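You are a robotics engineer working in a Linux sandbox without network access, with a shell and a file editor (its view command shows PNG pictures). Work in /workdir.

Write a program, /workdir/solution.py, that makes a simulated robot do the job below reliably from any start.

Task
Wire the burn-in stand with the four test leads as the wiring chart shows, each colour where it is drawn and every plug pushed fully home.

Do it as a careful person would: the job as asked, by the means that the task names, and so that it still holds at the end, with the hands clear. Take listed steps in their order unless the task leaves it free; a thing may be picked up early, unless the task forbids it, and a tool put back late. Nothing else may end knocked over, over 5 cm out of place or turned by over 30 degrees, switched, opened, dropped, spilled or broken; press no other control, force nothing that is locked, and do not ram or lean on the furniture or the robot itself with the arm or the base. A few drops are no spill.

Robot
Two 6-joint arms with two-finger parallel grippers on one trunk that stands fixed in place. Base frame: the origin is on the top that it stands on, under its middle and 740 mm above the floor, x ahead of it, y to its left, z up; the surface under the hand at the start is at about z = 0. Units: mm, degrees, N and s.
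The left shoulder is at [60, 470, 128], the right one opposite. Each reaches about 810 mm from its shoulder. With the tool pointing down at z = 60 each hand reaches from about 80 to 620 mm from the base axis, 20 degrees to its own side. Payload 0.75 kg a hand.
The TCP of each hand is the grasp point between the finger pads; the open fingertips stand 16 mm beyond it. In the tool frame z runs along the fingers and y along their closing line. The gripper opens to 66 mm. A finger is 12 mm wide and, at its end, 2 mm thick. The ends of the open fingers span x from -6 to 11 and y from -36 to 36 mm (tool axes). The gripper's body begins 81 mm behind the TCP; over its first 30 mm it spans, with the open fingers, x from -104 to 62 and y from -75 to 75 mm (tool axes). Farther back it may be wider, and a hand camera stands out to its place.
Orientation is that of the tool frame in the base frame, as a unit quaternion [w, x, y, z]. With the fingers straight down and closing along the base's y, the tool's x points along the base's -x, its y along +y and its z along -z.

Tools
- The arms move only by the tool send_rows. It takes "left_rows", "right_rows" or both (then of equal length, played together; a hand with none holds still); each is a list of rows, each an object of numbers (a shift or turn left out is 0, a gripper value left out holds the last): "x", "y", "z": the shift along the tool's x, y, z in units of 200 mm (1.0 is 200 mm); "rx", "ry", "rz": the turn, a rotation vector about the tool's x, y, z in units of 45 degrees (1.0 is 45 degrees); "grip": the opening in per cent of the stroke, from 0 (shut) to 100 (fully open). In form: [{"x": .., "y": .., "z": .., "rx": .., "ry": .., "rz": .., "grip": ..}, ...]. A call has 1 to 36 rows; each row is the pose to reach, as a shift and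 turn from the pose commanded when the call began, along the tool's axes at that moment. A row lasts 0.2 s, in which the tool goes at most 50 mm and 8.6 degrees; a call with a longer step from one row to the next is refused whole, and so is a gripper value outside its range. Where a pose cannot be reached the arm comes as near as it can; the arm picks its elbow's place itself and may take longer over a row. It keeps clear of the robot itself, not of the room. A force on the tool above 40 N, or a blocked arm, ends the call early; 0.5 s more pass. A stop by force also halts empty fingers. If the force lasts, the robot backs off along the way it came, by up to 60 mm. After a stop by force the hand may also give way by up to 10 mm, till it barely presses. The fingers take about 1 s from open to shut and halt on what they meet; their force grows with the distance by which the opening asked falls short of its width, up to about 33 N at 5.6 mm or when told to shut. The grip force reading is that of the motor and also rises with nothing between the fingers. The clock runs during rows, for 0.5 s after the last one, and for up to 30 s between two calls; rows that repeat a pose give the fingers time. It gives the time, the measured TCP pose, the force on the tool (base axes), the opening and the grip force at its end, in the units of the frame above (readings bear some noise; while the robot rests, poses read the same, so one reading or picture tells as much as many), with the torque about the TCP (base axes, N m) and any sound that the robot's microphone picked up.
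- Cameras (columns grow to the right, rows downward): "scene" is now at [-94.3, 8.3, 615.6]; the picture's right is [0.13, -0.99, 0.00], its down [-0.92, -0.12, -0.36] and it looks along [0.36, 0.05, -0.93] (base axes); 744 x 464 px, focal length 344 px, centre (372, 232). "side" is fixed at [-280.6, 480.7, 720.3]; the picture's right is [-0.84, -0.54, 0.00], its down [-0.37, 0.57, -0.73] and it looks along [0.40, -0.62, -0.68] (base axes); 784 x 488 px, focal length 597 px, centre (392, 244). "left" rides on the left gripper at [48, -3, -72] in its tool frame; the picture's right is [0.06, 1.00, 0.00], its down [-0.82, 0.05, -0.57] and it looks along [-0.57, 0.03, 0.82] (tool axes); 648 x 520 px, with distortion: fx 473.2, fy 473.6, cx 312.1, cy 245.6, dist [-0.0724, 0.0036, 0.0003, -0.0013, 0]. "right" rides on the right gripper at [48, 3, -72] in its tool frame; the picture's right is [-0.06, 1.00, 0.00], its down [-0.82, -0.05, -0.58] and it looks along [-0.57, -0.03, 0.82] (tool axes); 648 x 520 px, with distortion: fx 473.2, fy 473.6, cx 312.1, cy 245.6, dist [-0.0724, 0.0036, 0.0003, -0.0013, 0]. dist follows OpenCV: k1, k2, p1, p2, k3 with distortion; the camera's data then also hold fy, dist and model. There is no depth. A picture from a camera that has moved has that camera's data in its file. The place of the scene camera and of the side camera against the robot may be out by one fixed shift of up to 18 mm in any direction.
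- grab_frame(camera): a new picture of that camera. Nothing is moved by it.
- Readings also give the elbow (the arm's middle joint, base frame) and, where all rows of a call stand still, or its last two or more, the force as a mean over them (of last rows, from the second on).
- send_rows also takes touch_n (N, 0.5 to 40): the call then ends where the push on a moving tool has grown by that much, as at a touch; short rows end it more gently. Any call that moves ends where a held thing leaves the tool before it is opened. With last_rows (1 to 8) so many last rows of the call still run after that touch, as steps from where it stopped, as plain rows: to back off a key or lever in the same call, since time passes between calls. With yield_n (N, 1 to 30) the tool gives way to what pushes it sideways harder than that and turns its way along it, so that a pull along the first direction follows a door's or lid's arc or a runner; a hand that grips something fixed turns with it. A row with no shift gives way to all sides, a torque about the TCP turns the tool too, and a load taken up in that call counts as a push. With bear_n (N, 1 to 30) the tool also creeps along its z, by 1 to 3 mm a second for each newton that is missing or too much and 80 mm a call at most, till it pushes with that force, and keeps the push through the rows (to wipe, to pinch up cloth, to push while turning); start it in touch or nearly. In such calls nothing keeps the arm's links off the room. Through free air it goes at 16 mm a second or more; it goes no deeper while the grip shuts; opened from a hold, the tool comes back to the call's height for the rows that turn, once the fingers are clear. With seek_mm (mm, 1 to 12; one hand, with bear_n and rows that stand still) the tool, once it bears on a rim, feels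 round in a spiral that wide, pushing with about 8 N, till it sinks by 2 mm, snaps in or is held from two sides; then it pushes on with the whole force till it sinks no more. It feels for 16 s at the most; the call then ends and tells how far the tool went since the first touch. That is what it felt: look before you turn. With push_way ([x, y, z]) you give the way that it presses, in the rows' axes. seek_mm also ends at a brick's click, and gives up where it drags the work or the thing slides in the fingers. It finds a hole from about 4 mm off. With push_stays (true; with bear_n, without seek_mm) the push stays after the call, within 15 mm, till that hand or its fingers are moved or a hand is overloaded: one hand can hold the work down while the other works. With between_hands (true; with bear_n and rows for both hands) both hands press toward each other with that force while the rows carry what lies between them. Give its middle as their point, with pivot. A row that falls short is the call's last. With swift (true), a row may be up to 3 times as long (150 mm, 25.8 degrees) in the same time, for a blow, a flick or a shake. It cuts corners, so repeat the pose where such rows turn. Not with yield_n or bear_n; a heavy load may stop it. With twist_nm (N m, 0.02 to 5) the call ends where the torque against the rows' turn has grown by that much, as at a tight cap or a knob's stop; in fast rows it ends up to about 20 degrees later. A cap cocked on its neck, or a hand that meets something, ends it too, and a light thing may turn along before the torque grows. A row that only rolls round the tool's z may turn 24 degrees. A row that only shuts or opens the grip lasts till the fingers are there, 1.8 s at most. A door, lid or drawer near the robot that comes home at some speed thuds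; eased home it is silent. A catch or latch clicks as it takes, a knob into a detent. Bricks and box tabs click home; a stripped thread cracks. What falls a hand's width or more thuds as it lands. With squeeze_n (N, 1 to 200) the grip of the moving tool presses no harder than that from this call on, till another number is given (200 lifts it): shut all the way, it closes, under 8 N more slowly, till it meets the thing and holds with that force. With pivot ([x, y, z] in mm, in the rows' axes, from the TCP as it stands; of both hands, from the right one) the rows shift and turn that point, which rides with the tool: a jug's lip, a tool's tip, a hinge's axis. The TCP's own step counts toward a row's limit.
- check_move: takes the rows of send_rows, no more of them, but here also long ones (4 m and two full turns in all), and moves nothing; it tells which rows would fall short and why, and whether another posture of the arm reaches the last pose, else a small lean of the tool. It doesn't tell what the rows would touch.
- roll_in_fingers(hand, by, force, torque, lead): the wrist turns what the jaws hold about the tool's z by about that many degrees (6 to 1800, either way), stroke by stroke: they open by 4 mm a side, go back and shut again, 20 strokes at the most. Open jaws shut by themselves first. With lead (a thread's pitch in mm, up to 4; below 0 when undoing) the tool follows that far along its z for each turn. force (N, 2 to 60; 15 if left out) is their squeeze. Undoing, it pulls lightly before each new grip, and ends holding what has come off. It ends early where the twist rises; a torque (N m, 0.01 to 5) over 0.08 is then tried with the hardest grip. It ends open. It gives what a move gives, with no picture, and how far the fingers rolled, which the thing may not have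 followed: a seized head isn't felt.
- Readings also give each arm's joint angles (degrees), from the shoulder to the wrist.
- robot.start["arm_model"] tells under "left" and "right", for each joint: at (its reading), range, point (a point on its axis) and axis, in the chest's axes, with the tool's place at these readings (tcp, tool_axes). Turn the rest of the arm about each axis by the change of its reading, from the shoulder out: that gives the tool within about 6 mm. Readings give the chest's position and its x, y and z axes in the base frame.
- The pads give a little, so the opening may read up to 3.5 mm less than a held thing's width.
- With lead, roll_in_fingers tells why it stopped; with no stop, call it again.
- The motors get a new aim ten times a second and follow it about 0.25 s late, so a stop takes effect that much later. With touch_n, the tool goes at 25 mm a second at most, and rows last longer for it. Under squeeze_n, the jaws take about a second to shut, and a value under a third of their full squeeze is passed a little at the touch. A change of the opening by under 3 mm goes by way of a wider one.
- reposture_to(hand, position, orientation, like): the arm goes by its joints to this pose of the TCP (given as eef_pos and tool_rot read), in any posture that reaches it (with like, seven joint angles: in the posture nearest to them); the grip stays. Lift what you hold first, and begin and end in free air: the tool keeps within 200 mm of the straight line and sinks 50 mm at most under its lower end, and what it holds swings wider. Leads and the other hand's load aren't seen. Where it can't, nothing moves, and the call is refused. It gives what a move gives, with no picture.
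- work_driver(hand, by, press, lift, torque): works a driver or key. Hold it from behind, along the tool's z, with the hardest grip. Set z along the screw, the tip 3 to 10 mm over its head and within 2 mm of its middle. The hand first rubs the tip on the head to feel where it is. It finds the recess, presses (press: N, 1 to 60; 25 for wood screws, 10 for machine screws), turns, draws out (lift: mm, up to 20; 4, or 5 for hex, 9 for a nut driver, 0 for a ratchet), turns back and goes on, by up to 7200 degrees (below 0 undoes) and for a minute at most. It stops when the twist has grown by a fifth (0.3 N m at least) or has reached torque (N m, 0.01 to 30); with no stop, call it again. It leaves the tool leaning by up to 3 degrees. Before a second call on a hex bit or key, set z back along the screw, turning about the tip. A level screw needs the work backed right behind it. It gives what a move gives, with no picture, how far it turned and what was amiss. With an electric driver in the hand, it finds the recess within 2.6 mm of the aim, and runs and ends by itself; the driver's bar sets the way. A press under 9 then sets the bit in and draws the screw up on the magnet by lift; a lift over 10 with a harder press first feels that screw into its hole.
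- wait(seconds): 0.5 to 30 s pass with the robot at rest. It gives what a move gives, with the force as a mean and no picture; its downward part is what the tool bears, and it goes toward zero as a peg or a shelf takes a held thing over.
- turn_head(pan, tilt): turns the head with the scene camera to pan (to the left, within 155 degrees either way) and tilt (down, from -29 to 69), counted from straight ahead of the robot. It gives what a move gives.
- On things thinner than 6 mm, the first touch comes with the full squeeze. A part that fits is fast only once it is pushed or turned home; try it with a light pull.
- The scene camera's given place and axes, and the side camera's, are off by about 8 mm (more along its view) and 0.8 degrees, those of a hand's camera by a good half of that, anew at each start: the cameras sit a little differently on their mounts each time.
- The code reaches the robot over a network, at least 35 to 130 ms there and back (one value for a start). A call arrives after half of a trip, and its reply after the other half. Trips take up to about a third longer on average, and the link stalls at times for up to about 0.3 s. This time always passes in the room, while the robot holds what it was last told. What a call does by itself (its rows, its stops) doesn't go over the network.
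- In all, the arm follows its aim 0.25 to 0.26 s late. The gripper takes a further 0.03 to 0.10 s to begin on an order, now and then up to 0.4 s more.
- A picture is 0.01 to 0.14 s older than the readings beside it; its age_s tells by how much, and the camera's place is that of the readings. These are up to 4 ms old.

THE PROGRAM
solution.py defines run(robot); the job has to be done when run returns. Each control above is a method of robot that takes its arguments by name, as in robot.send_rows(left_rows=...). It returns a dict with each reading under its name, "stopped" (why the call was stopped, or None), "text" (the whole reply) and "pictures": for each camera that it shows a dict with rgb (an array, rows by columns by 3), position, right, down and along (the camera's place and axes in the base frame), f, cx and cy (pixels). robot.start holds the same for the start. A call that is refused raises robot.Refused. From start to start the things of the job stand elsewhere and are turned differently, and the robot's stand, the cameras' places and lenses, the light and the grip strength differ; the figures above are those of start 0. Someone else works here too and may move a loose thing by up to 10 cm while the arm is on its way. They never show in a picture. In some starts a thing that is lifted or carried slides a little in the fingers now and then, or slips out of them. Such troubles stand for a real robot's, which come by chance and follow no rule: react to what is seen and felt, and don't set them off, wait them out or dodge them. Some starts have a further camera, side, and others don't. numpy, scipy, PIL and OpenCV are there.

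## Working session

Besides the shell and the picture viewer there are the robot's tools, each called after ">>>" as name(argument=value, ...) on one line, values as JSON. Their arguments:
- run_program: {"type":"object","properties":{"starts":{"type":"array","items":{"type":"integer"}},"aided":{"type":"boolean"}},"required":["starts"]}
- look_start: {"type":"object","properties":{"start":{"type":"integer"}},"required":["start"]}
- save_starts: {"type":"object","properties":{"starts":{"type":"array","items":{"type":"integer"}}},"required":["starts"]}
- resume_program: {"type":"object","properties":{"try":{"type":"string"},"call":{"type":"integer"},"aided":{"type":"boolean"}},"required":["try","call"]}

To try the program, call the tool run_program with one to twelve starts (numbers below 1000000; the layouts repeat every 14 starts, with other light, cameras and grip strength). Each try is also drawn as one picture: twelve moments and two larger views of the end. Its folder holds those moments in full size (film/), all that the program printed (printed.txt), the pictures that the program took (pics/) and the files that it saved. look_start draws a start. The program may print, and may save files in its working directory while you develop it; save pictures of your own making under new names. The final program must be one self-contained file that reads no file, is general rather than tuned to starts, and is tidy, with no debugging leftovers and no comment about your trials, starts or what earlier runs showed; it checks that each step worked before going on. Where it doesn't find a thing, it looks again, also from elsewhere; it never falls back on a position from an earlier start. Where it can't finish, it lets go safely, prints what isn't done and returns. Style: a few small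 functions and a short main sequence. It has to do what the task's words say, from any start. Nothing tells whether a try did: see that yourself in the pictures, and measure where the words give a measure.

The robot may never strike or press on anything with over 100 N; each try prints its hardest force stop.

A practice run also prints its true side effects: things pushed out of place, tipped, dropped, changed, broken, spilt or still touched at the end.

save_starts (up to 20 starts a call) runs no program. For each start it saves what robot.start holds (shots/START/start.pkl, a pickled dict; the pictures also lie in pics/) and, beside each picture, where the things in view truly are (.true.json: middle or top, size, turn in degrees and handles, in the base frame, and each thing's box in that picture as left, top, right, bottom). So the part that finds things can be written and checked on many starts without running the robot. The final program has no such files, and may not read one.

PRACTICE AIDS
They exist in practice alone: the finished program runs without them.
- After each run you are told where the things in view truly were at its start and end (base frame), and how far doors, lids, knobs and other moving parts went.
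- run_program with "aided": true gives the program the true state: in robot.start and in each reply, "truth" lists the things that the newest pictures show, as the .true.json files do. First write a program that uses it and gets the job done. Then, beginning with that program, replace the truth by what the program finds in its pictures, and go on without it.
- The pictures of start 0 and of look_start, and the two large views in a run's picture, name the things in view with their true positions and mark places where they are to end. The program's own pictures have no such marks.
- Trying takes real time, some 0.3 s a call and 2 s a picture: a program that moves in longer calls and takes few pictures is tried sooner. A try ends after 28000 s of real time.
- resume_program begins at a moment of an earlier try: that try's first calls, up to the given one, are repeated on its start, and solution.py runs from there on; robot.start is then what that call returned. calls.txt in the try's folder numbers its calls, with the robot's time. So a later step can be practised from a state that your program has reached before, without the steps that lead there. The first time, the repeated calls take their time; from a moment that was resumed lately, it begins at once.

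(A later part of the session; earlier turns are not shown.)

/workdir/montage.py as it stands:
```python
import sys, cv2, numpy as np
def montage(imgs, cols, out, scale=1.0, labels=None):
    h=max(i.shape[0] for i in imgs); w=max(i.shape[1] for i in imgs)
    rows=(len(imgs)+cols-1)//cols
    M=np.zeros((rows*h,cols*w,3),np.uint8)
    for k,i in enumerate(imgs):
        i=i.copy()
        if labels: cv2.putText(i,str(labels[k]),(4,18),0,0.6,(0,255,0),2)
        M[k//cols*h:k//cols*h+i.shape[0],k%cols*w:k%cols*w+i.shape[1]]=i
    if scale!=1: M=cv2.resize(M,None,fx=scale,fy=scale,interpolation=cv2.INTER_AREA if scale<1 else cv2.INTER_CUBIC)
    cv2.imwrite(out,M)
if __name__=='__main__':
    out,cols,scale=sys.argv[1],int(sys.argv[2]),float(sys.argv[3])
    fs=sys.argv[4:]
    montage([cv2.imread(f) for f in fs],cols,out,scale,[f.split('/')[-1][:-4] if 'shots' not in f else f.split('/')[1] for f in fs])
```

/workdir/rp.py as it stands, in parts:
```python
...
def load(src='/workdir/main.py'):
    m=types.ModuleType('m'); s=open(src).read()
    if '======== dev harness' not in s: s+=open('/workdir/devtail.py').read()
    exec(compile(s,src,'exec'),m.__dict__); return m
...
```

```bash
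cd /workdir && sed -n 470,1000p main.py; cat build.py; cat devtail.py; cat rp.py
```

```text
    for x in (160, 200, 130):
        views = [hand.look_from(Pose([x, y * hand.side, 170], pointing(-20))) for y in (290, 210, 130, 50)]
        view = views[0]
        view.shade["black"] = np.min([v.shade["black"] for v in views], axis=0)
        view.camera, view.hidden = hand.mount, 0 * view.hidden
        fingers = fit_outline(view, open_fingers_outline, Pose(), (5, 5, 5, .3, .3, .3), (45, 25, 10, 5, 3, 2, 2))
        LOG("calibrate", hand.name, fingers.place, fingers.agree)  #D
        if fingers.agree > 0.6:
            hand.true_mount = fingers.inverse() @ hand.mount
            return hand.park()
    raise Trouble(f"the {hand.name} camera does not make out its fingers")


def read_chart(hand, x, z, tilt):
    for heading in (0, -9, 9, -18, 18, -27, 27):
        marks = chart_marks(hand.look_from(Pose([x, 0, z], pointing(tilt, heading))))
        LOG("chart", "".join(a[:3] + "/" + b[:3] + " " for a, b in marks))  #D
        if sorted(lead for _, lead in marks) == sorted(2 * list(COLOURS)):
            return marks
    return []


def see_row(hands, x, z):
    """The stand's coloured sockets from left to right, each as (its colour, its pose)."""
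    discs = []
    for hand in hands:
        for y in (0, 120, 240):
            view = hand.look_from(Pose([x, y * hand.side, z], pointing(22)))
            discs += [(c, disc) for c in COLOURS for disc in find_discs(view, c) if 12 < disc.place[2] < 65]
        hand.park()
    front = np.median([disc.place[0] for _, disc in discs]) if discs else 0
    row = [(c, disc) for c in COLOURS for disc in merged([d for k, d in discs if k == c and abs(d.place[0] - front) < 35], 40)]
    LOG("row", [d.place for c, d in sorted(row, key=lambda item: -item[1].place[1])])  #D
    return sorted(row, key=lambda item: -item[1].place[1])


def find_sockets(hands):
    """The sockets to be wired, once the chart's row of colours and the stand's agree."""
    for chart_pose, row_pose in (((160, 300, 15), (200, 190)), ((160, 340, 8), (180, 220)), ((185, 280, 14), (215, 165))):
        for order in (hands, hands[::-1]):
            marks, row = read_chart(order[0], *chart_pose), see_row(order, *row_pose)
            if marks and [colour for colour, _ in row] == [colour for colour, _ in marks]:
                return [Socket(colour, lead, disc) for (colour, lead), (_, disc) in zip(marks, row)]
    raise Trouble("the chart and the stand's sockets cannot be made out")


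class Bench:
    """The sockets, and where the loose plugs of each colour were last seen."""

    def __init__(self, sockets):
        self.sockets, self.plugs = sockets, {colour: [] for colour in COLOURS}
        self.front = np.median([socket.pose.place[0] for socket in sockets]) - 5
        self.tried = []  # the place and slide of every grip so far

    def empty(self, colour=None):
        return [s for s in self.sockets if not s.filled_by and colour in (None, s.lead)]

    def loose(self, but=None):
        return [plug for colour, plugs in self.plugs.items() if colour != but and self.empty(colour) for plug in plugs]

    def look_down(self, hand, x, y, z=210):
        """Notes the loose plugs below a place. Returns the view and those plugs."""
        view, seen = hand.look_from(Pose([x, y, z], pointing(-25))), {}
        for colour, known in self.plugs.items():
            filled = [s.pose for s in self.sockets if s.filled_by and s.lead == colour]
            seen[colour] = [on_table(plug, view.camera.place) for plug in find_plugs(view, colour)
                            if abs(plug.place[1] - y) < 115 and plug.place[0] < self.front + 5
                            and not (plug.place[2] > 9 and nearest(filled, plug.at(TIP), 50))]
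            known[:] = seen[colour] + [plug for plug in known if not nearest(seen[colour], plug.place, 40)]
        return view, seen

    def sweep(self, hand, again=0):
        """Searches one hand's half of the table anew, each further time from other places."""
        for known in self.plugs.values():
            known[:] = [plug for plug in known if plug.place[1] * hand.side < 0]
        x, z, ys = ((150, 210, (20, 160, 300)), (215, 180, (0, 95, 190, 285, 380)), (120, 190, (50, 140, 230, 320)))[again % 3]
        for y in ys:
            self.look_down(hand, x, y * hand.side, z)
        LOG("plugs", {c[:3]: [np.r_[p.place, p.heading()] for p in ps] for c, ps in self.plugs.items() if self.empty(c)})  #D

    def free_places(self, hand, y):
        """Places for a plug, the best first: near y, and far from other plugs and the cables of filled sockets."""
        def room(place):
            gaps = [length(place[:2] - plug.at(k * X)[:2]) for plug in self.loose() for k in (-90, -60, -30, 0, 30)]
            gaps += [abs(place[1] - s.pose.place[1]) for s in self.sockets if s.filled_by]
            return min(gaps + [40]) - 0.12 * abs(place[1] - y)
        places = [np.array([self.front - back, k * hand.side, BODY_SIDE]) for back in (80, 120) for k in range(-20, 261, 10)]
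        return sorted(places, key=room, reverse=True)

    def clears(self, tool):
        """Whether a hand that is ajar keeps off the boxes and the plugs in them."""
        body = [(x, y, -81) for x in np.linspace(-104, 62, 12) for y in (-75, 0, 75)] + [(75, -25, -55), (75, 25, -55)]
        fingers = [(x, y * side, 16 - up) for up in (0, 10, 20, 30, 55) for x in (-6 - 0.3 * up, 2, 11 + 0.15 * up)
                   for y in (13, 15 + 0.4 * up) for side in (1, -1)]
        x, y, z = tool.at(body + fingers).T
        plugs = [(x > self.front - 60) & (abs(y - s.pose.place[1]) < 10) & (z < 48) for s in self.sockets if s.filled_by]
        return not np.any(plugs + [(x > self.front) & (z < BOX_TOP)])


# ---------------------------------------------------------------- taking and leaving a plug

def grip_pose(plug, slide=0, tilt=TILT, roll=0):
    """Where the tool holds a plug, its fingertips level with the plug's underside."""
    axes = pointing(tilt, 0, roll)
    return plug @ Pose(slide * X + (0.22 * abs(roll) - 5) * Z - axes @ (2, 0, 16), axes)


def find_grip(hand, plug, bench, slides=(0, -42, -60)):
    """The first slide, tilt and roll with which this hand gets at a plug."""
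    level = Pose([*plug.place[:2], BODY_SIDE], turn(plug.heading() * Z))
    for slide in slides if plug.place[1] * hand.side > -150 else ():
        for tilt, roll in GRIPS if slide > -BODY_HALF else [grip for grip in GRIPS if not grip[1]]:
            tool = grip_pose(level, slide, tilt, roll)
            if bench.clears(tool) and hand.reaches(tool):
                return slide, tilt, roll


def rank_slides(hand, colour, plug, bench):
    """Looks at a plug from above. Returns its pose and the slides, first those with no cable under the fingers."""
    bench.plugs[colour].remove(plug)
    x, y = max(plug.place[0] + 20, 140), plug.place[1]
    for viewpoint in ((x, y), (x - 45, y + 45, 180), (x - 45, y - 45, 180)):
        view, seen = bench.look_down(hand, *viewpoint)
        if found := nearest(seen[colour], plug.place, 50):
            bench.plugs[colour].remove(found)
            tried = [slide for place, slide in bench.tried if length(place - found.place) < 35]
            LOG("clutter", np.r_[found.place, found.heading()], [clutter(view, colour, found, slide) for slide in SLIDES])  #D
            return found, sorted(SLIDES, key=lambda s: SLIDES[s] + clutter(view, colour, found, s) + 0.05 * tried.count(s))
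    raise Trouble("the plug is not where it was seen")


def close_in(hand, colour, plug, bench):
    """Comes down to just above a plug. Returns its pose as seen from there and a grip that suits it."""
    plug, slides = rank_slides(hand, colour, plug, bench)
    grip = None
    for stage, (back, up) in enumerate([(35, 60)] + [(8, 25)] * 3):
        grip, last = find_grip(hand, plug, bench, slides), grip
        LOG("grip", grip)  #D
        if not grip:
            raise Trouble("the hand cannot get at the plug")
        if grip == last and stage > 1:
            break
        if not stage:
            bench.tried.append((plug.place, grip[0]))
        goal = grip_pose(plug, *grip).shifted(up * Z - max(back + grip[0], 0) * plug.axes[:, 0])
        hand.settle(goal, 4) if stage else hand.travel(goal)
        plug = nearest(find_plugs(hand.look(), colour, plug.heading() + np.arange(-20, 21, 5)), plug.place, 40)
        if not plug or plug.place[2] > 25:
            raise Trouble("the plug no longer lies where it was")
        LOG("plug", up, plug.place, turn_of(plug.axes), plug.agree, plug.seen)  #D
    return plug, grip


def lower_onto_table(hand, goal):
    """Goes down till the fingers touch. Friction can pass for a touch, so one well above the goal is tried again."""
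    for force in (4, 6):
        hand.move(goal.shifted(-8 * Z), 5, touch_n=force)
        LOG("down", hand.tool.place - goal.place)  #D
        if hand.tool.place[2] < goal.place[2] + 3.5:
            break
    hand.move(hand.tool.shifted(3 * Z))


def pick_up(hand, plug, grip):
    """Takes a plug, draws it back from under any cable that lies on its pin, and lifts it."""
    slide, tilt, _ = grip
    goal = grip_pose(plug, *grip)
    hand.grip(AJAR)
    hand.settle(goal.shifted(15 * Z), 2.5)
    lower_onto_table(hand, goal)
    hand.grip(0)
    LOG("shut", plug.axes.T @ (hand.tool.place - goal.place), hand.opening)  #D
    if not (9.5 < hand.opening < 13.5 if slide > -BODY_HALF else 0.5 < hand.opening < 7):
        raise Trouble("the fingers have not closed on this lead alone")
    hand.held = Pose(hand.tool.of(plug.place) * (1, 0, 1), pointing(tilt).T)
    hand.move(hand.tool.shifted(14 * Z - 30 * plug.axes[:, 0]))
    hand.move(hand.tool.shifted(50 * Z))


def see_held(hand, colour):
    """Finds anew how the plug sits in the fingers and returns the view, with the plug hidden."""
    if hand.opening < 9:
        hand.held = None
        raise Trouble("the plug has slipped out of the fingers")
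    view, outline, plug = hand.look(), plug_outline(colour), hand.tool @ hand.held
    still = fit_outline(view, outline, plug, [0.03] * 6, (2,))
    guesses = [plug] if still.agree > 0.5 else [plug @ Pose((x, 0, z)) for x in (-6, 0, 6) for z in (-5, 0, 5)]
    moved = best_fit(view, outline, guesses, (6, .5, 3, .7, 8, 1))
    LOG("held", (hand.tool.inverse() @ moved).place, turn_of(pointing(0) @ hand.tool.axes.T @ moved.axes), moved.agree, still.agree)  #D
    if moved.agree > max(0.5, still.agree + 0.12):
        hand.held = hand.tool.inverse() @ moved
    hide_plug(view, hand.tool @ hand.held)
    return view


def hide_plug(view, plug):
    view.hide(plug.at(body_corners()), 3)
    view.hide(plug.at([(x, y, 1) for x in (BODY_HALF, TIP[0]) for y in (-2, 2)]), 4)


def let_go(hand, way=Z):
    hand.grip(AJAR)
    hand.held = None
    hand.move(hand.tool.shifted(30 * way))


def put_down(hand, y, bench):
    """Lays the held plug on a free part of the table, its pin toward the stand."""
    goals = [Pose(place) @ hand.held.inverse() for place in bench.free_places(hand, y)[:20]]
    goal = next((goal for goal in goals if bench.clears(goal) and hand.reaches(goal)), goals[0])
    LOG("put down", goal.place)  #D
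    hand.travel(goal.shifted(20 * Z), CARRY)
    lower_onto_table(hand, goal)
    let_go(hand)


def tow(hand, stuck, by):
    """Lifts the held end of a lead away till the cable draws its other plug toward the middle of the table."""
    end = stuck.at(-(BODY_HALF + BOOT) * X)
    place = np.array([190, -30 * hand.side, 0])
    place[2] = np.sqrt(max((CABLE + by) ** 2 - length(place - end - 25 * X) ** 2, CRUISE ** 2))
    LOG("tow", place)  #D
    hand.move(Pose([*place[:2], CRUISE], pointing(TILT)))
    hand.move(Pose(place, pointing(TILT)), 15)


# ---------------------------------------------------------------- at a socket

def before(disc, held, gap):
    """The tool's pose with the pin on a socket's axis, a gap short of its mouth."""
    return disc @ Pose(-TIP - gap * X) @ held.inverse()


def serves(hand, socket):
    return socket.pose.place[1] * hand.side > -150 and hand.reaches(before(socket.pose, grip_pose(Pose()).inverse(), -PIN))


def over(socket):
    """The pose from which the open hand looks at a socket."""
    return Pose(socket.pose.place + (-55, 0, 57), pointing(TILT, socket.pose.heading()))


def sight_socket(hand, socket):
    """Takes an empty socket's pose as this hand sees it."""
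    for shift in (0 * X, 15 * Z - 20 * X, 20 * Y, -20 * Y):
        disc = nearest(find_discs(hand.look_from(over(socket).shifted(shift)), socket.colour), socket.pose.place, 35)
        if disc:
            LOG("disc", disc.place, turn_of(disc.axes), disc.agree, disc.seen)  #D
            socket.pose = disc
            return
    raise Trouble("the socket is not in sight")


def refit_disc(view, colour, disc, reach=12):
    fit = fit_outline(view, disc_outline(colour), disc, (4, 4, 4, .1, .3, .3), (reach, 7, 4, 2, 2))
    return fit if fit.agree > 0.7 else disc


def track(hand, socket, disc, reach=12):
    """The disc's pose after another look, and the pin's tip in the disc's frame."""
    disc = refit_disc(see_held(hand, socket.lead), socket.colour, disc, reach)
    tip = disc.of((hand.tool @ hand.held).at(TIP))
    LOG("track", "tip", tip, "turn", turn_of(disc.axes.T @ hand.tool.axes @ hand.held.axes), disc.place, disc.agree, disc.seen)  #D
    return disc, tip


def enter(hand, socket):
    """Brings the pin up to the socket by sight and into its mouth by feel. Returns the disc's pose."""
    disc = socket.pose
    hand.travel(before(disc, hand.held, 35), CARRY)
    for _ in range(3):
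        disc, tip = track(hand, socket, disc, 20)
        for gap in (17, 5):
            hand.move(before(disc, hand.held, gap))
            disc, tip = track(hand, socket, disc)
        for _ in range(4):
            if tip[0] > -8 and length(tip[1:]) < 1.3:
                break
            hand.run_up(before(disc, hand.held, 3.5), -25 * disc.axes[:, 0])
            disc, tip = track(hand, socket, disc)
        hand.heard = ""
        hand.bear(10, disc.axes[:, 0], 10, seek_mm=5)
        disc, tip = track(hand, socket, disc)
        if tip[0] > 4.5 and length(tip[1:]) < 4:
            return disc
        hand.settle(before(disc, hand.held, 35), 5)
    raise Trouble("the pin does not find the hole")


def push_home(hand, way):
    """Pushes harder and harder till the plug has snapped in, then eases off and lets go."""
    for force in (14, 18, 22):
        hand.bear(force, way, 14, yield_n=2)
        if "snap" in hand.heard:
            hand.bear(force + 2, way, 6, yield_n=2)
            break
    hand.bear(8, way, 5, yield_n=2)
    hand.bear(2, way, 10, yield_n=2)
    let_go(hand, Z - 0.4 * way)


def see_seated(hand, socket):
    """The pose of the plug in a socket and the gap that it lacks to be home, or None if there is no plug."""
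    hand.travel(over(socket), 0)
    view = hand.look()
    fingers = view.hidden.copy()
    view.hide(socket.pose.at(body_corners() - BODY_HALF * X), 3)
    disc = refit_disc(view, socket.colour, socket.pose)
    view.hidden = fingers
    view.hide(disc_outline(socket.colour)(view.camera.place, disc)[0], 3)
    guesses = [disc @ Pose(-(BODY_HALF + gap) * X) for gap in (0, 4, 8, 12)]
    plug = best_fit(view, plug_outline(socket.lead), guesses, (5, 1, .3, 6, 1, 2))
    LOG("seated", disc.of(plug.place) + BODY_HALF * X, plug.agree, disc.place - socket.pose.place, disc.agree, disc.seen)  #D
    return (plug, -disc.of(plug.place)[0] - BODY_HALF) if plug.agree > 0.5 else None


def make_sure(hand, socket):
    """Looks whether a socket's plug is home. One that is not is taken anew and pushed."""
    for pushes in range(4):
        seated = see_seated(hand, socket)
        socket.filled_by, socket.home = seated and hand, bool(seated) and seated[1] < 1.1
        if not seated or socket.home or pushes == 3:
            return
        goal = grip_pose(seated[0]).shifted(-1.5 * Z)
        hand.grip(AJAR)
        hand.move(goal.shifted(25 * Z))
        hand.settle(goal, 2)
        hand.grip(0)
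        hand.heard = "snap" if seated[1] < 3 and not pushes else ""
        push_home(hand, socket.pose.axes[:, 0])


# ---------------------------------------------------------------- the job

def in_lane(plug, socket):
    """Whether the cable from a socket would come to lie on a plug or close by it."""
    return abs(plug.place[1] - socket.pose.place[1]) < 30


def drawback(socket, plug, bench):
    """How bad it is to wire this plug and socket next: above all, no cable is to cover a loose plug."""
    y, colour = socket.pose.place[1], socket.lead
    covers = sum(in_lane(other, socket) for other in bench.loose() if other is not plug)
    frees = sum(in_lane(plug, other) for other in bench.empty() if other is not socket)
    crosses = any((s.pose.place[1] - y) * (p.place[1] - plug.place[1]) < 0 for s in bench.empty(colour) for p in bench.plugs[colour])
    doubtful = plug.place[0] > bench.front - 25
    return (3 * (socket.failures + doubtful) + 4 * covers - frees + 5 * crosses
            + 1.5 * len(bench.empty(colour)) + abs(plug.place[1] - y) / 500)


def next_job(hands, bench):
    """The next hand, plug and socket, and that lead's other plug if it first has to be towed into reach."""
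    pairs = [(socket, plug) for socket in bench.empty() if socket.failures < 7 for plug in bench.plugs[socket.lead]]
    for socket, plug in sorted(pairs, key=lambda pair: drawback(*pair, bench)):
        order = sorted(hands, key=lambda hand: -hand.side * (socket.pose.place[1] + plug.place[1]))
        able = [hand for hand in order if find_grip(hand, plug, bench)]
        if able:
            others = [other for other in bench.plugs[socket.lead] if other is not plug and len(bench.empty(socket.lead)) > 1]
            stuck = next((other for other in others if not any(find_grip(hand, other, bench) for hand in order)), None)
            return next((hand for hand in able if serves(hand, socket)), able[0]), plug, socket, stuck


def do_job(hand, plug, socket, stuck, bench):
    LOG("=== job", hand.name, socket.lead, socket.pose.place, np.r_[plug.place, plug.heading()], "stuck" if stuck else "")  #D
    direct = not stuck and serves(hand, socket)
    if direct:
        sight_socket(hand, socket)
    plug, grip = close_in(hand, socket.lead, plug, bench)
    pick_up(hand, plug, grip)
    if stuck:
        tow(hand, stuck, 30 + 25 * socket.failures)
        raise Trouble("the lead's other plug is out of reach")
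    if not direct or grip[0] < -BODY_HALF or grip[1] < TILT:
        raise Trouble("the plug cannot be put in as it is held")
    see_held(hand, socket.lead)
    push_home(hand, enter(hand, socket).axes[:, 0])
    make_sure(hand, socket)
    if not socket.filled_by:
        raise Trouble("the plug has not stayed in the socket")


def recover(hand, socket, bench):
    """Frees the hand without dropping a plug and looks how things lie now."""
    if hand.held and hand.opening > 0.5:
        put_down(hand, socket.pose.place[1], bench)
    elif hand.opening < 20:
        let_go(hand)
    hand.travel(Pose([*hand.tool.place[:2], CRUISE], hand.tool.axes))
    hand.grip(100)
    bench.sweep(hand)


def wire(hands, bench):
    """Fills the empty sockets one by one. Where no plug is at hand, it searches the table again."""
    searches = 0
    while bench.empty() and searches < 4:
        job = next_job(hands, bench)
        if not job:
            for hand in hands:
                bench.sweep(hand, searches)
                hand.park()
            searches += 1
            continue
        hand, _, socket, _ = job
        try:
            do_job(*job, bench)
        except Trouble as trouble:
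            LOG("TROUBLE", str(trouble))  #D
            socket.failures += 1
            recover(hand, socket, bench)
        hand.grip(100)
        hand.park()


def check_all(hands, bench):
    """Looks at every plug once more, since a cable may have been pulled. Tells whether all were still in."""
    empty = len(bench.empty())
    for hand in hands:
        for socket in bench.sockets:
            if socket.filled_by is hand:
                hand.travel(over(socket))
                make_sure(hand, socket)
        hand.park()
    return len(bench.empty()) == empty


def run(robot):
    hands = [Hand(robot, name) for name in ("left", "right")]
    for hand in hands:
        hand.park()
    try:
        for hand in hands:
            calibrate(hand)
        bench = Bench(find_sockets(hands))
    except Trouble as trouble:
        print("Not done: no lead is plugged in, as", trouble)
        for hand in hands:
            hand.park()
        return
    for _ in range(3):
        wire(hands, bench)
        if check_all(hands, bench):
            break
    for number, socket in enumerate(bench.sockets, 1):
        if not socket.home:
            print(f"Not done: no {socket.lead} plug is home in coloured socket {number} from the left")
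import sys
s=open('/workdir/main.py').read()
if len(sys.argv)>1: s=''.join(l for l in s.splitlines(True) if not l.rstrip().endswith('#D'))
else: s+=open('/workdir/devtail.py').read()
open('/workdir/solution.py','w').write(s); compile(s,'solution','exec'); print(len(s.splitlines()),'lines')


# ======== dev harness
import pickle as _pk, traceback as _tb, re as _re
_LINES, _CALLS, _LIMIT = [], [], 1150
def _fmt(a):
    if isinstance(a, np.ndarray): return "[" + " ".join(f"{v:.1f}" for v in a.ravel()) + "]"
    if isinstance(a, (float, np.floating)): return f"{a:.2f}"
    if isinstance(a, dict): return "{" + ", ".join(f"{k}: {_fmt(v)}" for k, v in a.items()) + "}"
    if isinstance(a, (list, tuple)): return "(" + " ".join(_fmt(v) for v in a) + ")"
    return str(a)
def LOG(*a): _LINES.append(f"{len(_CALLS):4d} " + " ".join(_fmt(v) for v in a))
def DRAW(view, outline, pose): pass
def SEEN(view, hand): pass
class _Rec:
    def __init__(s, robot): s._r = robot; s.start = robot.start; s.Refused = robot.Refused
    def __getattr__(s, name):
        def call(**kw):
            if _CALLS and max(c[2].get("clock", 0) for c in _CALLS[-4:]) > _LIMIT: raise SystemError("dev time limit")
            try: r = getattr(s._r, name)(**kw)
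            except s._r.Refused as e:
                _CALLS.append((name, kw, {"refused": str(e)})); LOG("REFUSED", name, str(e)[:200]); raise
            keep = dict(r); keep["pictures"] = {c: {k: v for k, v in p.items() if k != "rgb"} for c, p in r.get("pictures", {}).items()}
            _CALLS.append((name, kw, keep))
            if name == "send_rows":
                h = "left" if "left_rows" in kw else "right"
                heard = [l for l in r["text"].split("\n") if l.startswith("heard")]
                if heard or "bear_n" in kw or (r["stopped"] and "touch_n" not in kw):
                    LOG("  .", {k: v for k, v in kw.items() if k in ("bear_n", "seek_mm")}, np.array(r[h + "_eef_pos"]), "F", np.array(r[h + "_contact_force"]), r[h + "_gripper_width"], heard, r["stopped"] or "")
            return r
        return call
_run = run
def run(robot):
    try: _run(_Rec(robot))
    except Exception: _LINES.append(_tb.format_exc()); print("CRASH", _tb.format_exc()[-300:])
    finally:
        if getattr(robot, "replay", False) is not True:
            open("log.txt", "w").write("\n".join(_LINES) + "\n"); _pk.dump((robot.start, _CALLS), open("calls.pkl", "wb"))
"""offline helpers: load a run's calls, rebuild Views with current main.py, draw overlays"""
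import pickle, glob, cv2, numpy as np, types, sys, os
from montage import montage
np.set_printoptions(precision=1,suppress=True,linewidth=170)
def load(src='/workdir/main.py'):
    m=types.ModuleType('m'); s=open(src).read()
    if '======== dev harness' not in s: s+=open('/workdir/devtail.py').read()
    exec(compile(s,src,'exec'),m.__dict__); return m
m=load()
class Done(BaseException): pass
class Session:
    def __init__(s,run):
        s.dir=f'/workdir/runs/{run}'; s.start,s.calls=pickle.load(open(s.dir+'/calls.pkl','rb'))
        fs=sorted(f for f in glob.glob(s.dir+'/pics/*.png') if not os.path.basename(f).startswith('000_'))
        fs.sort(key=lambda f:int(os.path.basename(f).split('_')[0]))
        idx=[i for i,c in enumerate(s.calls) if c[0]=='grab_frame']
        s.files=dict(zip([i+1 for i in idx],fs)); s.hands={}
    def reply(s,n):
        name,kw,r=s.calls[n-1]; r=dict(r)
        if name=='grab_frame':
            c=kw['camera']; r['pictures']={c:dict(r['pictures'][c],rgb=cv2.imread(s.files[n])[:,:,::-1].copy())}
        return r
    def reading(s,n):
        for name,kw,r in s.calls[:n][::-1]:
            if 'left_eef_pos' in r: return r
        return s.start
    def hand(s,name):
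        if name not in s.hands:
            bot=types.SimpleNamespace(start=s.start); h=m.Hand(bot,name); s.hands[name]=h
            ns=[n for n in s.files if s.calls[n-1][1]['camera']==name][:4]
            vs=[s.view(n) for n in ns]; v=vs[0]
            v.shade['black'],v.camera,v.hidden=np.min([q.shade['black'] for q in vs],axis=0),h.mount,0*v.hidden
            h.true_mount=m.fit_outline(v,m.open_fingers_outline,m.Pose(),(5,5,5,.3,.3,.3),(45,25,10,5,3,2,2)).inverse()@h.mount
        return s.hands[name]
    def view(s,n):
        h=s.hand(s.calls[n-1][1]['camera']); h.read(s.reading(n)); h.robot=types.SimpleNamespace(grab_frame=lambda camera:s.reply(n))
        v=h.look(); v.hand=h; return v
    def truth(s,n,name=''):
        return [t for t in s.calls[n-1][2].get('truth',[]) if name in t['name']]
    def replay(s,upto=10**9,mod=None):
        """re-run code on recorded replies; returns {n: view with .draws}"""
        mod=mod or load(s.dir+'/solution.py'); views={}; st={'n':0}
        class Bot:
            start=s.start; replay=True
            class Refused(Exception): pass
            def __getattr__(b,name):
                def call(**kw):
                    st['n']+=1
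                    if st['n']>min(upto,len(s.calls)) or s.calls[st['n']-1][0]!=name: raise Done()
                    r=s.reply(st['n'])
                    if 'refused' in r: raise Bot.Refused(r['refused'])
                    return r
                return call
        def seen(v,h): v.draws=[]; v.tool=h.tool; views[st['n']]=v
        def draw(v,outline,pose):
            if hasattr(v,'draws'): v.draws.append((v.project(outline(v.camera.place,pose)[0]),pose))
        mod.SEEN,mod.DRAW=seen,draw
        try: mod.run(Bot())
        except Done: pass
        s.views=views; s.lines=mod._LINES; return views
def img(v,S=1,crop=None,label=None,gain=200,draws=True,hid=True):
    im=np.clip(np.clip(v.rgb[:,:,::-1],0,None)**0.85*gain,0,255).astype(np.uint8).copy()
    if S!=1: im=cv2.resize(im,None,fx=S,fy=S,interpolation=cv2.INTER_CUBIC)
    if hid:
        cs,_=cv2.findContours(v.hidden,cv2.RETR_LIST,cv2.CHAIN_APPROX_NONE)
        cv2.drawContours(im,[((c+.5)*S).astype(np.int32) for c in cs],-1,(0,120,200),1)
    if draws:
        for px,pose in getattr(v,'draws',[]):
            for q in px:
                if np.all(np.isfinite(q)) and abs(q).max()<3000: cv2.circle(im,tuple(np.round((q+.5)*S-.5).astype(int)),1 if S>1.5 else 0,(0,255,0) if pose.agree>.6 else (255,0,255),-1)
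    im=im[::-1,::-1]
    if crop: im=im[int(crop[1]*S):int(crop[3]*S),int(crop[0]*S):int(crop[2]*S)]
    im=im.copy()
    if label is not None: cv2.putText(im,str(label),(3,16),0,.55,(0,255,255),2)
    return im
if __name__=='__main__':
    # rp.py run cols scale crop|- n1 n2 ...
    S=Session(sys.argv[1]); ns=[int(a) for a in sys.argv[5:]]; V=S.replay(max(ns))
    crop=None if sys.argv[4]=='-' else [int(a) for a in sys.argv[4].split(',')]; sc=float(sys.argv[3])
    montage([img(V[n],max(sc,1),crop,n) for n in ns],int(sys.argv[2]),'/workdir/v/a.png',min(sc,1))
```

```bash
cd /workdir && ls runs | tail -30; ls runs/020_start149 runs/020_start149/film; cat lg.sh; cat mkexp.py; cat montage.py; ./lg.sh 020_start150 200 | head -150
```

```text
010_start8
010_start9
011_start0
012_start0
013_start0
013_start1
013_start6
014_start0
014_start6
015_start6
016_start0
016_start5
016_start6
016_start7
017_start5
018_start5
019_start0
019_start5
019_start6
019_start7
020_start141
020_start143
020_start148
020_start149
020_start150
020_start151
020_start152
020_start153
021_start153
022_start153
runs/020_start149:
calls.pkl
calls.txt
film
film.png
log.txt
pics
printed.txt
solution.py

runs/020_start149/film:
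00_0s.png
01_34s.png
02_70s.png
03_112s.png
04_163s.png
05_235s.png
06_326s.png
07_451s.png
08_621s.png
09_728s.png
10_851s.png
11_978s.png
#!/bin/bash
# compact log: lg.sh RUN
grep -E "===|TROUBLE|seated|REFUSED|tow|put down|clutter|shut|limit at|plugs|Error" runs/$1/log.txt | grep -v -E "^ *[0-9]+ seated \[-?0\.[0-7]" | sed -E 's/\.[0-9]([] ])/\1/g; s/stopped in row.*limit at/LIMIT/; s/\(the readings.*//' | cut -c1-${2:-170}
"""mkexp.py RUN N EXPFILE : solution.py = main.py + devtail + EXPFILE; state of the replayed run at call N is injected as STATE"""
import sys, pickle, inspect, types, numpy as np
import rp
run,N,f=sys.argv[1],int(sys.argv[2]),sys.argv[3]
S=rp.Session(run); mod=rp.load(S.dir+'/solution.py'); st={'n':0}; state={}
def flat(v):
    if isinstance(v,mod.Pose): return ('Pose',v.place.tolist(),v.axes.tolist())
    if isinstance(v,mod.Hand): return ('Hand',v.name,flat(v.mount),flat(v.true_mount),flat(v.held))
    if isinstance(v,mod.Socket): return ('Socket',v.colour,v.lead,flat(v.pose),v.filled_by and v.filled_by.name)
    if isinstance(v,mod.Bench): return ('Bench',flat(v.sockets),{c:flat(p) for c,p in v.plugs.items()})
    if isinstance(v,list): return [flat(x) for x in v]
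    if isinstance(v,(str,int,float)): return v
    if isinstance(v,np.floating): return float(v)
class Bot:
    start=S.start; replay=True
    class Refused(Exception): pass
    def __getattr__(b,name):
        def call(**kw):
            st['n']+=1
            if st['n']>N:
                for fr in inspect.stack()[::-1]:
                    if fr.frame.f_globals is mod.__dict__:
                        for k,v in fr.frame.f_locals.items():
                            if k in('hand','hands','socket','bench','disc','plug'): state[k]=flat(v)
                raise rp.Done()
            return S.reply(st['n'])
        return call
try: mod.run(Bot())
except rp.Done: pass
src=open('main.py').read()+f'''
STATE={state!r}
def unflat(v,robot,cache={{}}):
    if isinstance(v,list): return [unflat(x,robot) for x in v]
    if not isinstance(v,tuple): return v
    if v[0]=="Pose": return Pose(v[1],np.array(v[2]))
    if v[0]=="Socket":
        s=Socket(v[1],v[2],unflat(v[3],robot)); s.filled_by=cache.get(v[4]); return s
    if v[0]=="Bench":
        b=Bench(unflat(v[1],robot)); b.plugs={{c:unflat(p,robot) for c,p in v[2].items()}}; return b
    if v[1] not in cache:
        h=Hand.__new__(Hand); h.robot,h.name,h.side=robot,v[1],1 if v[1]=="left" else -1
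        h.mount,h.true_mount=unflat(v[2],robot),unflat(v[3],robot); h.held=unflat(v[4],robot); h.read(robot.start); cache[v[1]]=h
    return cache[v[1]]
def run(robot):
    import types
    experiment(robot,types.SimpleNamespace(**{{k:unflat(v,robot) for k,v in STATE.items()}}))
'''+open(f).read()+open('devtail.py').read()
compile(src,'s','exec'); open('solution.py','w').write(src); print('ok',list(state), S.calls[N-1][0])
import sys, cv2, numpy as np
def montage(imgs, cols, out, scale=1.0, labels=None):
    h=max(i.shape[0] for i in imgs); w=max(i.shape[1] for i in imgs)
    rows=(len(imgs)+cols-1)//cols
    M=np.zeros((rows*h,cols*w,3),np.uint8)
    for k,i in enumerate(imgs):
        i=i.copy()
        if labels: cv2.putText(i,str(labels[k]),(4,18),0,0.6,(0,255,0),2)
        M[k//cols*h:k//cols*h+i.shape[0],k%cols*w:k%cols*w+i.shape[1]]=i
    if scale!=1: M=cv2.resize(M,None,fx=scale,fy=scale,interpolation=cv2.INTER_AREA if scale<1 else cv2.INTER_CUBIC)
    cv2.imwrite(out,M)
if __name__=='__main__':
    out,cols,scale=sys.argv[1],int(sys.argv[2]),float(sys.argv[3])
    fs=sys.argv[4:]
    montage([cv2.imread(f) for f in fs],cols,out,scale,[f.split('/')[-1][:-4] if 'shots' not in f else f.split('/')[1] for f in fs])
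  68 plugs {red: ([240 49 6 8] [229 119 6 8]), yel: (), blu: (), bla: ([110 233 6 24] [131 177 6 25])}
  79 plugs {red: ([238 77 6 8] [229 119 6 8]), yel: ([119 -249 6 -3] [115 -319 6 -3]), blu: ([193 -209 6 6] [191 -143 6 4]), bla: ([110 233 6 24] [131 177 6 25])}
  84 === job left black [279 -21 29] [131 177 6 25] 
  92 clutter [132 176 6 25] (0.00 0.00 0.00 0.00 0.00)
 106 shut [-0 -0 2] 12.00
 138 === job left black [275 152 23] [103 240 6 23] 
 146 clutter [104 219 6 68] (0.00 0.00 0.00 0.00 0.00)
 159 shut [-0 -0 2] 12.00
 196 === job right yellow [293 -344 30] [115 -319 6 -3] 
 204 clutter [114 -319 6 -3] (0.00 0.00 0.00 0.00 0.00)
 249 TROUBLE the hand cannot get at the plug
 262 plugs {red: ([249 80 6 18] [230 118 6 8]), yel: ([120 -249 6 -3] [115 -319 6 -3]), blu: ([192 -143 6 4] [197 -212 6 4])}
 272 === job right blue [282 -124 31] [192 -143 6 4] 
 280 clutter [194 -146 6 5] (0.00 0.00 0.00 0.00 0.00)
 293 shut [0 -0 2] 12.00
 330 === job left red [277 26 29] [249 80 6 18] 
 338 clutter [248 46 6 16] (0.00 0.00 0.00 0.00 0.00)
 357 shut [0 1 4] 12.00
 387 === job left red [274 203 24] [229 115 6 8] 
 395 clutter [230 113 6 9] (0.00 0.00 0.00 0.00 0.00)
 410 shut [-0 -0 5] 2.20
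 412 TROUBLE the plug cannot be put in as it is held
 413 put down [148 210 22]
 420   . {} [168 219 117] F [4 -3 -4] 44.20 () LIMIT 43 N 
 422   . {} [155 220 129] F [0 0 0] 32.60 () LIMIT 41 N 
 432 plugs {red: ([184 197 6 25]), yel: ([130 -250 6 -5] [115 -319 6 -3]), blu: ([200 -214 6 5])}
 441 === job right yellow [279 -76 32] [130 -250 6 -5] 
 449 clutter [121 -250 6 -4] (0.00 0.00 0.00 0.00 0.00)
 462 shut [-0 -0 3] 12.00
 495 === job right yellow [288 -344 36] [117 -318 6 -3] 
 503 clutter [119 -314 6 -60] (0.00 0.00 0.00 0.00 0.00)
 518 shut [-0 1 4] 12.00
 552 === job right blue [288 -293 32] [195 -210 6 -5] 
 560 clutter [198 -214 6 -6] (0.00 0.00 0.00 0.00 0.03)
 573 shut [0 -3 3] 12.00
 600 === job left red [283 207 31] [184 197 6 25] 
 608 clutter [188 192 6 25] (0.00 0.00 0.00 0.00 0.00)
 622 shut [-0 -1 2] 12.00
 661 seated [-1 -0 0] 0.98 [-0 -1 0] 1.00 0.67
 677 seated [-1 0 0] 0.98 [-0 -1 0] 1.00 0.66
```

View /workdir/start0/pics/000_side.png

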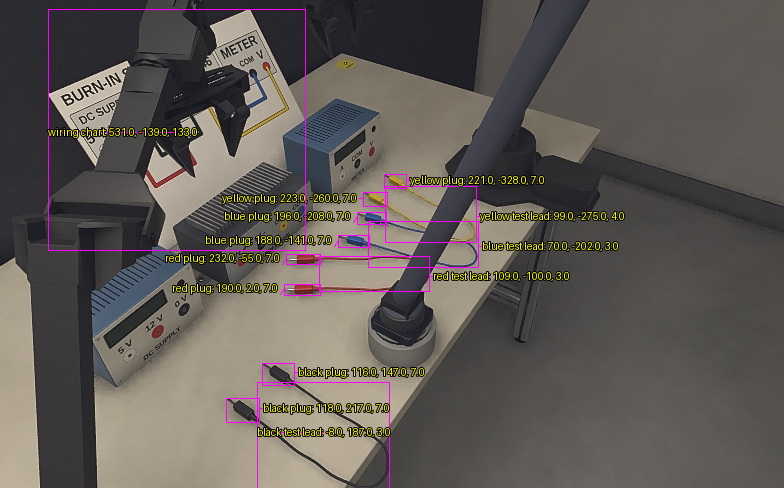

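```bash
cd /workdir && ./lg.sh 020_start149 150 | head -70; python3 - <<'E'
import pickle,glob
for r in sorted(glob.glob('runs/020_*')+glob.glob('runs/019_*')):
    st,c=pickle.load(open(r+'/calls.pkl','rb'))
    print(r,[(t['name'][:3],)+tuple(int(v) for v in t.get('middle',t.get('top'))[:2])+(int(t['turn']),) for t in st.get('truth',[]) if 'plug' in t['name']])
E
```

```text
  74 plugs {red: ([161 120 6 -12] [138 51 6 -11]), yel: (), blu: ([173 -69 6 38]), bla: ([182 331 6 4] [187 261 6 4])}
  85 plugs {red: ([137 57 6 -17] [161 120 6 -12]), yel: ([217 -277 6 23] [189 -211 6 24]), blu: ([205 -125 6 33] [161 -69 6 32]), bla: ([182 331 6 4] 
  93 === job left red [293 297 35] [161 120 6 -12] 
 101 clutter [159 118 6 -12] (0.00 0.00 0.00 0.00 0.00)
 114 shut [-1 3 1] 11.90
 144 === job left red [286 121 35] [145 50 6 -11] 
 152 clutter [144 53 6 -54] (0.00 0.00 0.00 0.00 0.00)
 166 shut [3 1 1] 11.90
 198 === job left black [289 74 36] [187 261 6 4] 
 206 clutter [185 258 6 4] (0.00 0.00 0.00 0.11 0.13)
 219 shut [0 2 2] 11.90
 250 === job left black [288 247 33] [179 328 6 4] 
 258 clutter [187 328 6 36] (0.00 0.00 0.00 0.00 0.00)
 271 shut [0 0 2] 11.90
 301 === job right yellow [291 17 40] [189 -211 6 24] 
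 309 clutter [185 -211 6 23] (0.25 0.22 0.22 0.01 0.01)
 323 shut [-1 -0 4] 2.30
 325 TROUBLE the plug cannot be put in as it is held
 326 put down [157 20 21]
 345 plugs {yel: ([217 -262 6 -52] [204 27 6 24]), blu: ([205 -125 6 32] [161 -69 6 32])}
 351 === job right yellow [284 -251 29] [217 -262 6 -52] 
 359 clutter [216 -259 6 -53] (0.00 0.00 0.00 0.00 0.00)
 373 shut [-1 0 2] 11.90
 402 === job right blue [294 -29 40] [161 -69 6 32] 
 410 clutter [162 -66 6 33] (0.12 0.10 0.11 0.11 0.16)
 423 shut [-0 -2 1] 11.90
 462 === job right blue [285 -200 31] [201 -126 6 33] 
 470 clutter [206 -123 6 35] (0.12 0.11 0.10 0.00 0.00)
 483 shut [-1 -1 3] 2.30
 485 TROUBLE the plug cannot be put in as it is held
 486 put down [157 -200 20]
 505 plugs {yel: ([188 10 6 52]), blu: ([200 -194 6 0])}
 510 === job right blue [288 -201 37] [200 -194 6 0] 
 518 clutter [202 -190 6 0] (0.12 0.10 0.14 0.01 0.00)
 532 shut [-0 -1 5] 2.30
 534 TROUBLE the plug cannot be put in as it is held
 535 put down [140 -200 22]
 554 plugs {yel: ([186 8 6 52]), blu: ([197 -191 6 8])}
 560 === job left yellow [288 21 40] [186 8 6 52] 
 568 clutter [190 5 6 57] (0.01 0.01 0.00 0.01 0.10)
 584 shut [0 -3 6] 11.90
 608 seated [-3 0 -0] 0.99 [-0 0 0] 1.00 0.67
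 629 === job right blue [288 -200 37] [197 -191 6 8] 
 637 clutter [200 -187 6 4] (0.21 0.15 0.19 0.17 0.00)
 651 shut [-0 -1 6] 2.00
 653 TROUBLE the plug cannot be put in as it is held
 654 put down [139 -200 23]
 673 plugs {blu: ()}
 691 plugs {blu: ()}
 708 plugs {blu: ([197 -210 6 -16])}
 712 === job right blue [288 -200 37] [197 -210 6 -16] 
 723 clutter [196 -212 6 -15] (0.11 0.07 0.15 0.00 0.00)
 727 TROUBLE the plug no longer lies where it was
 740 plugs {blu: ()}
 755 plugs {blu: ()}
 769 plugs {blu: ()}
 780 plugs {blu: ()}
 791 plugs {blu: ()}
 830 seated [-0 0 0] 1.00 [0 -0 -0] 0.98 0.67Traceback (most recent call last):
  File "<stdin>", line 4, in <module>
TypeError: 'NoneType' object is not subscriptable
```

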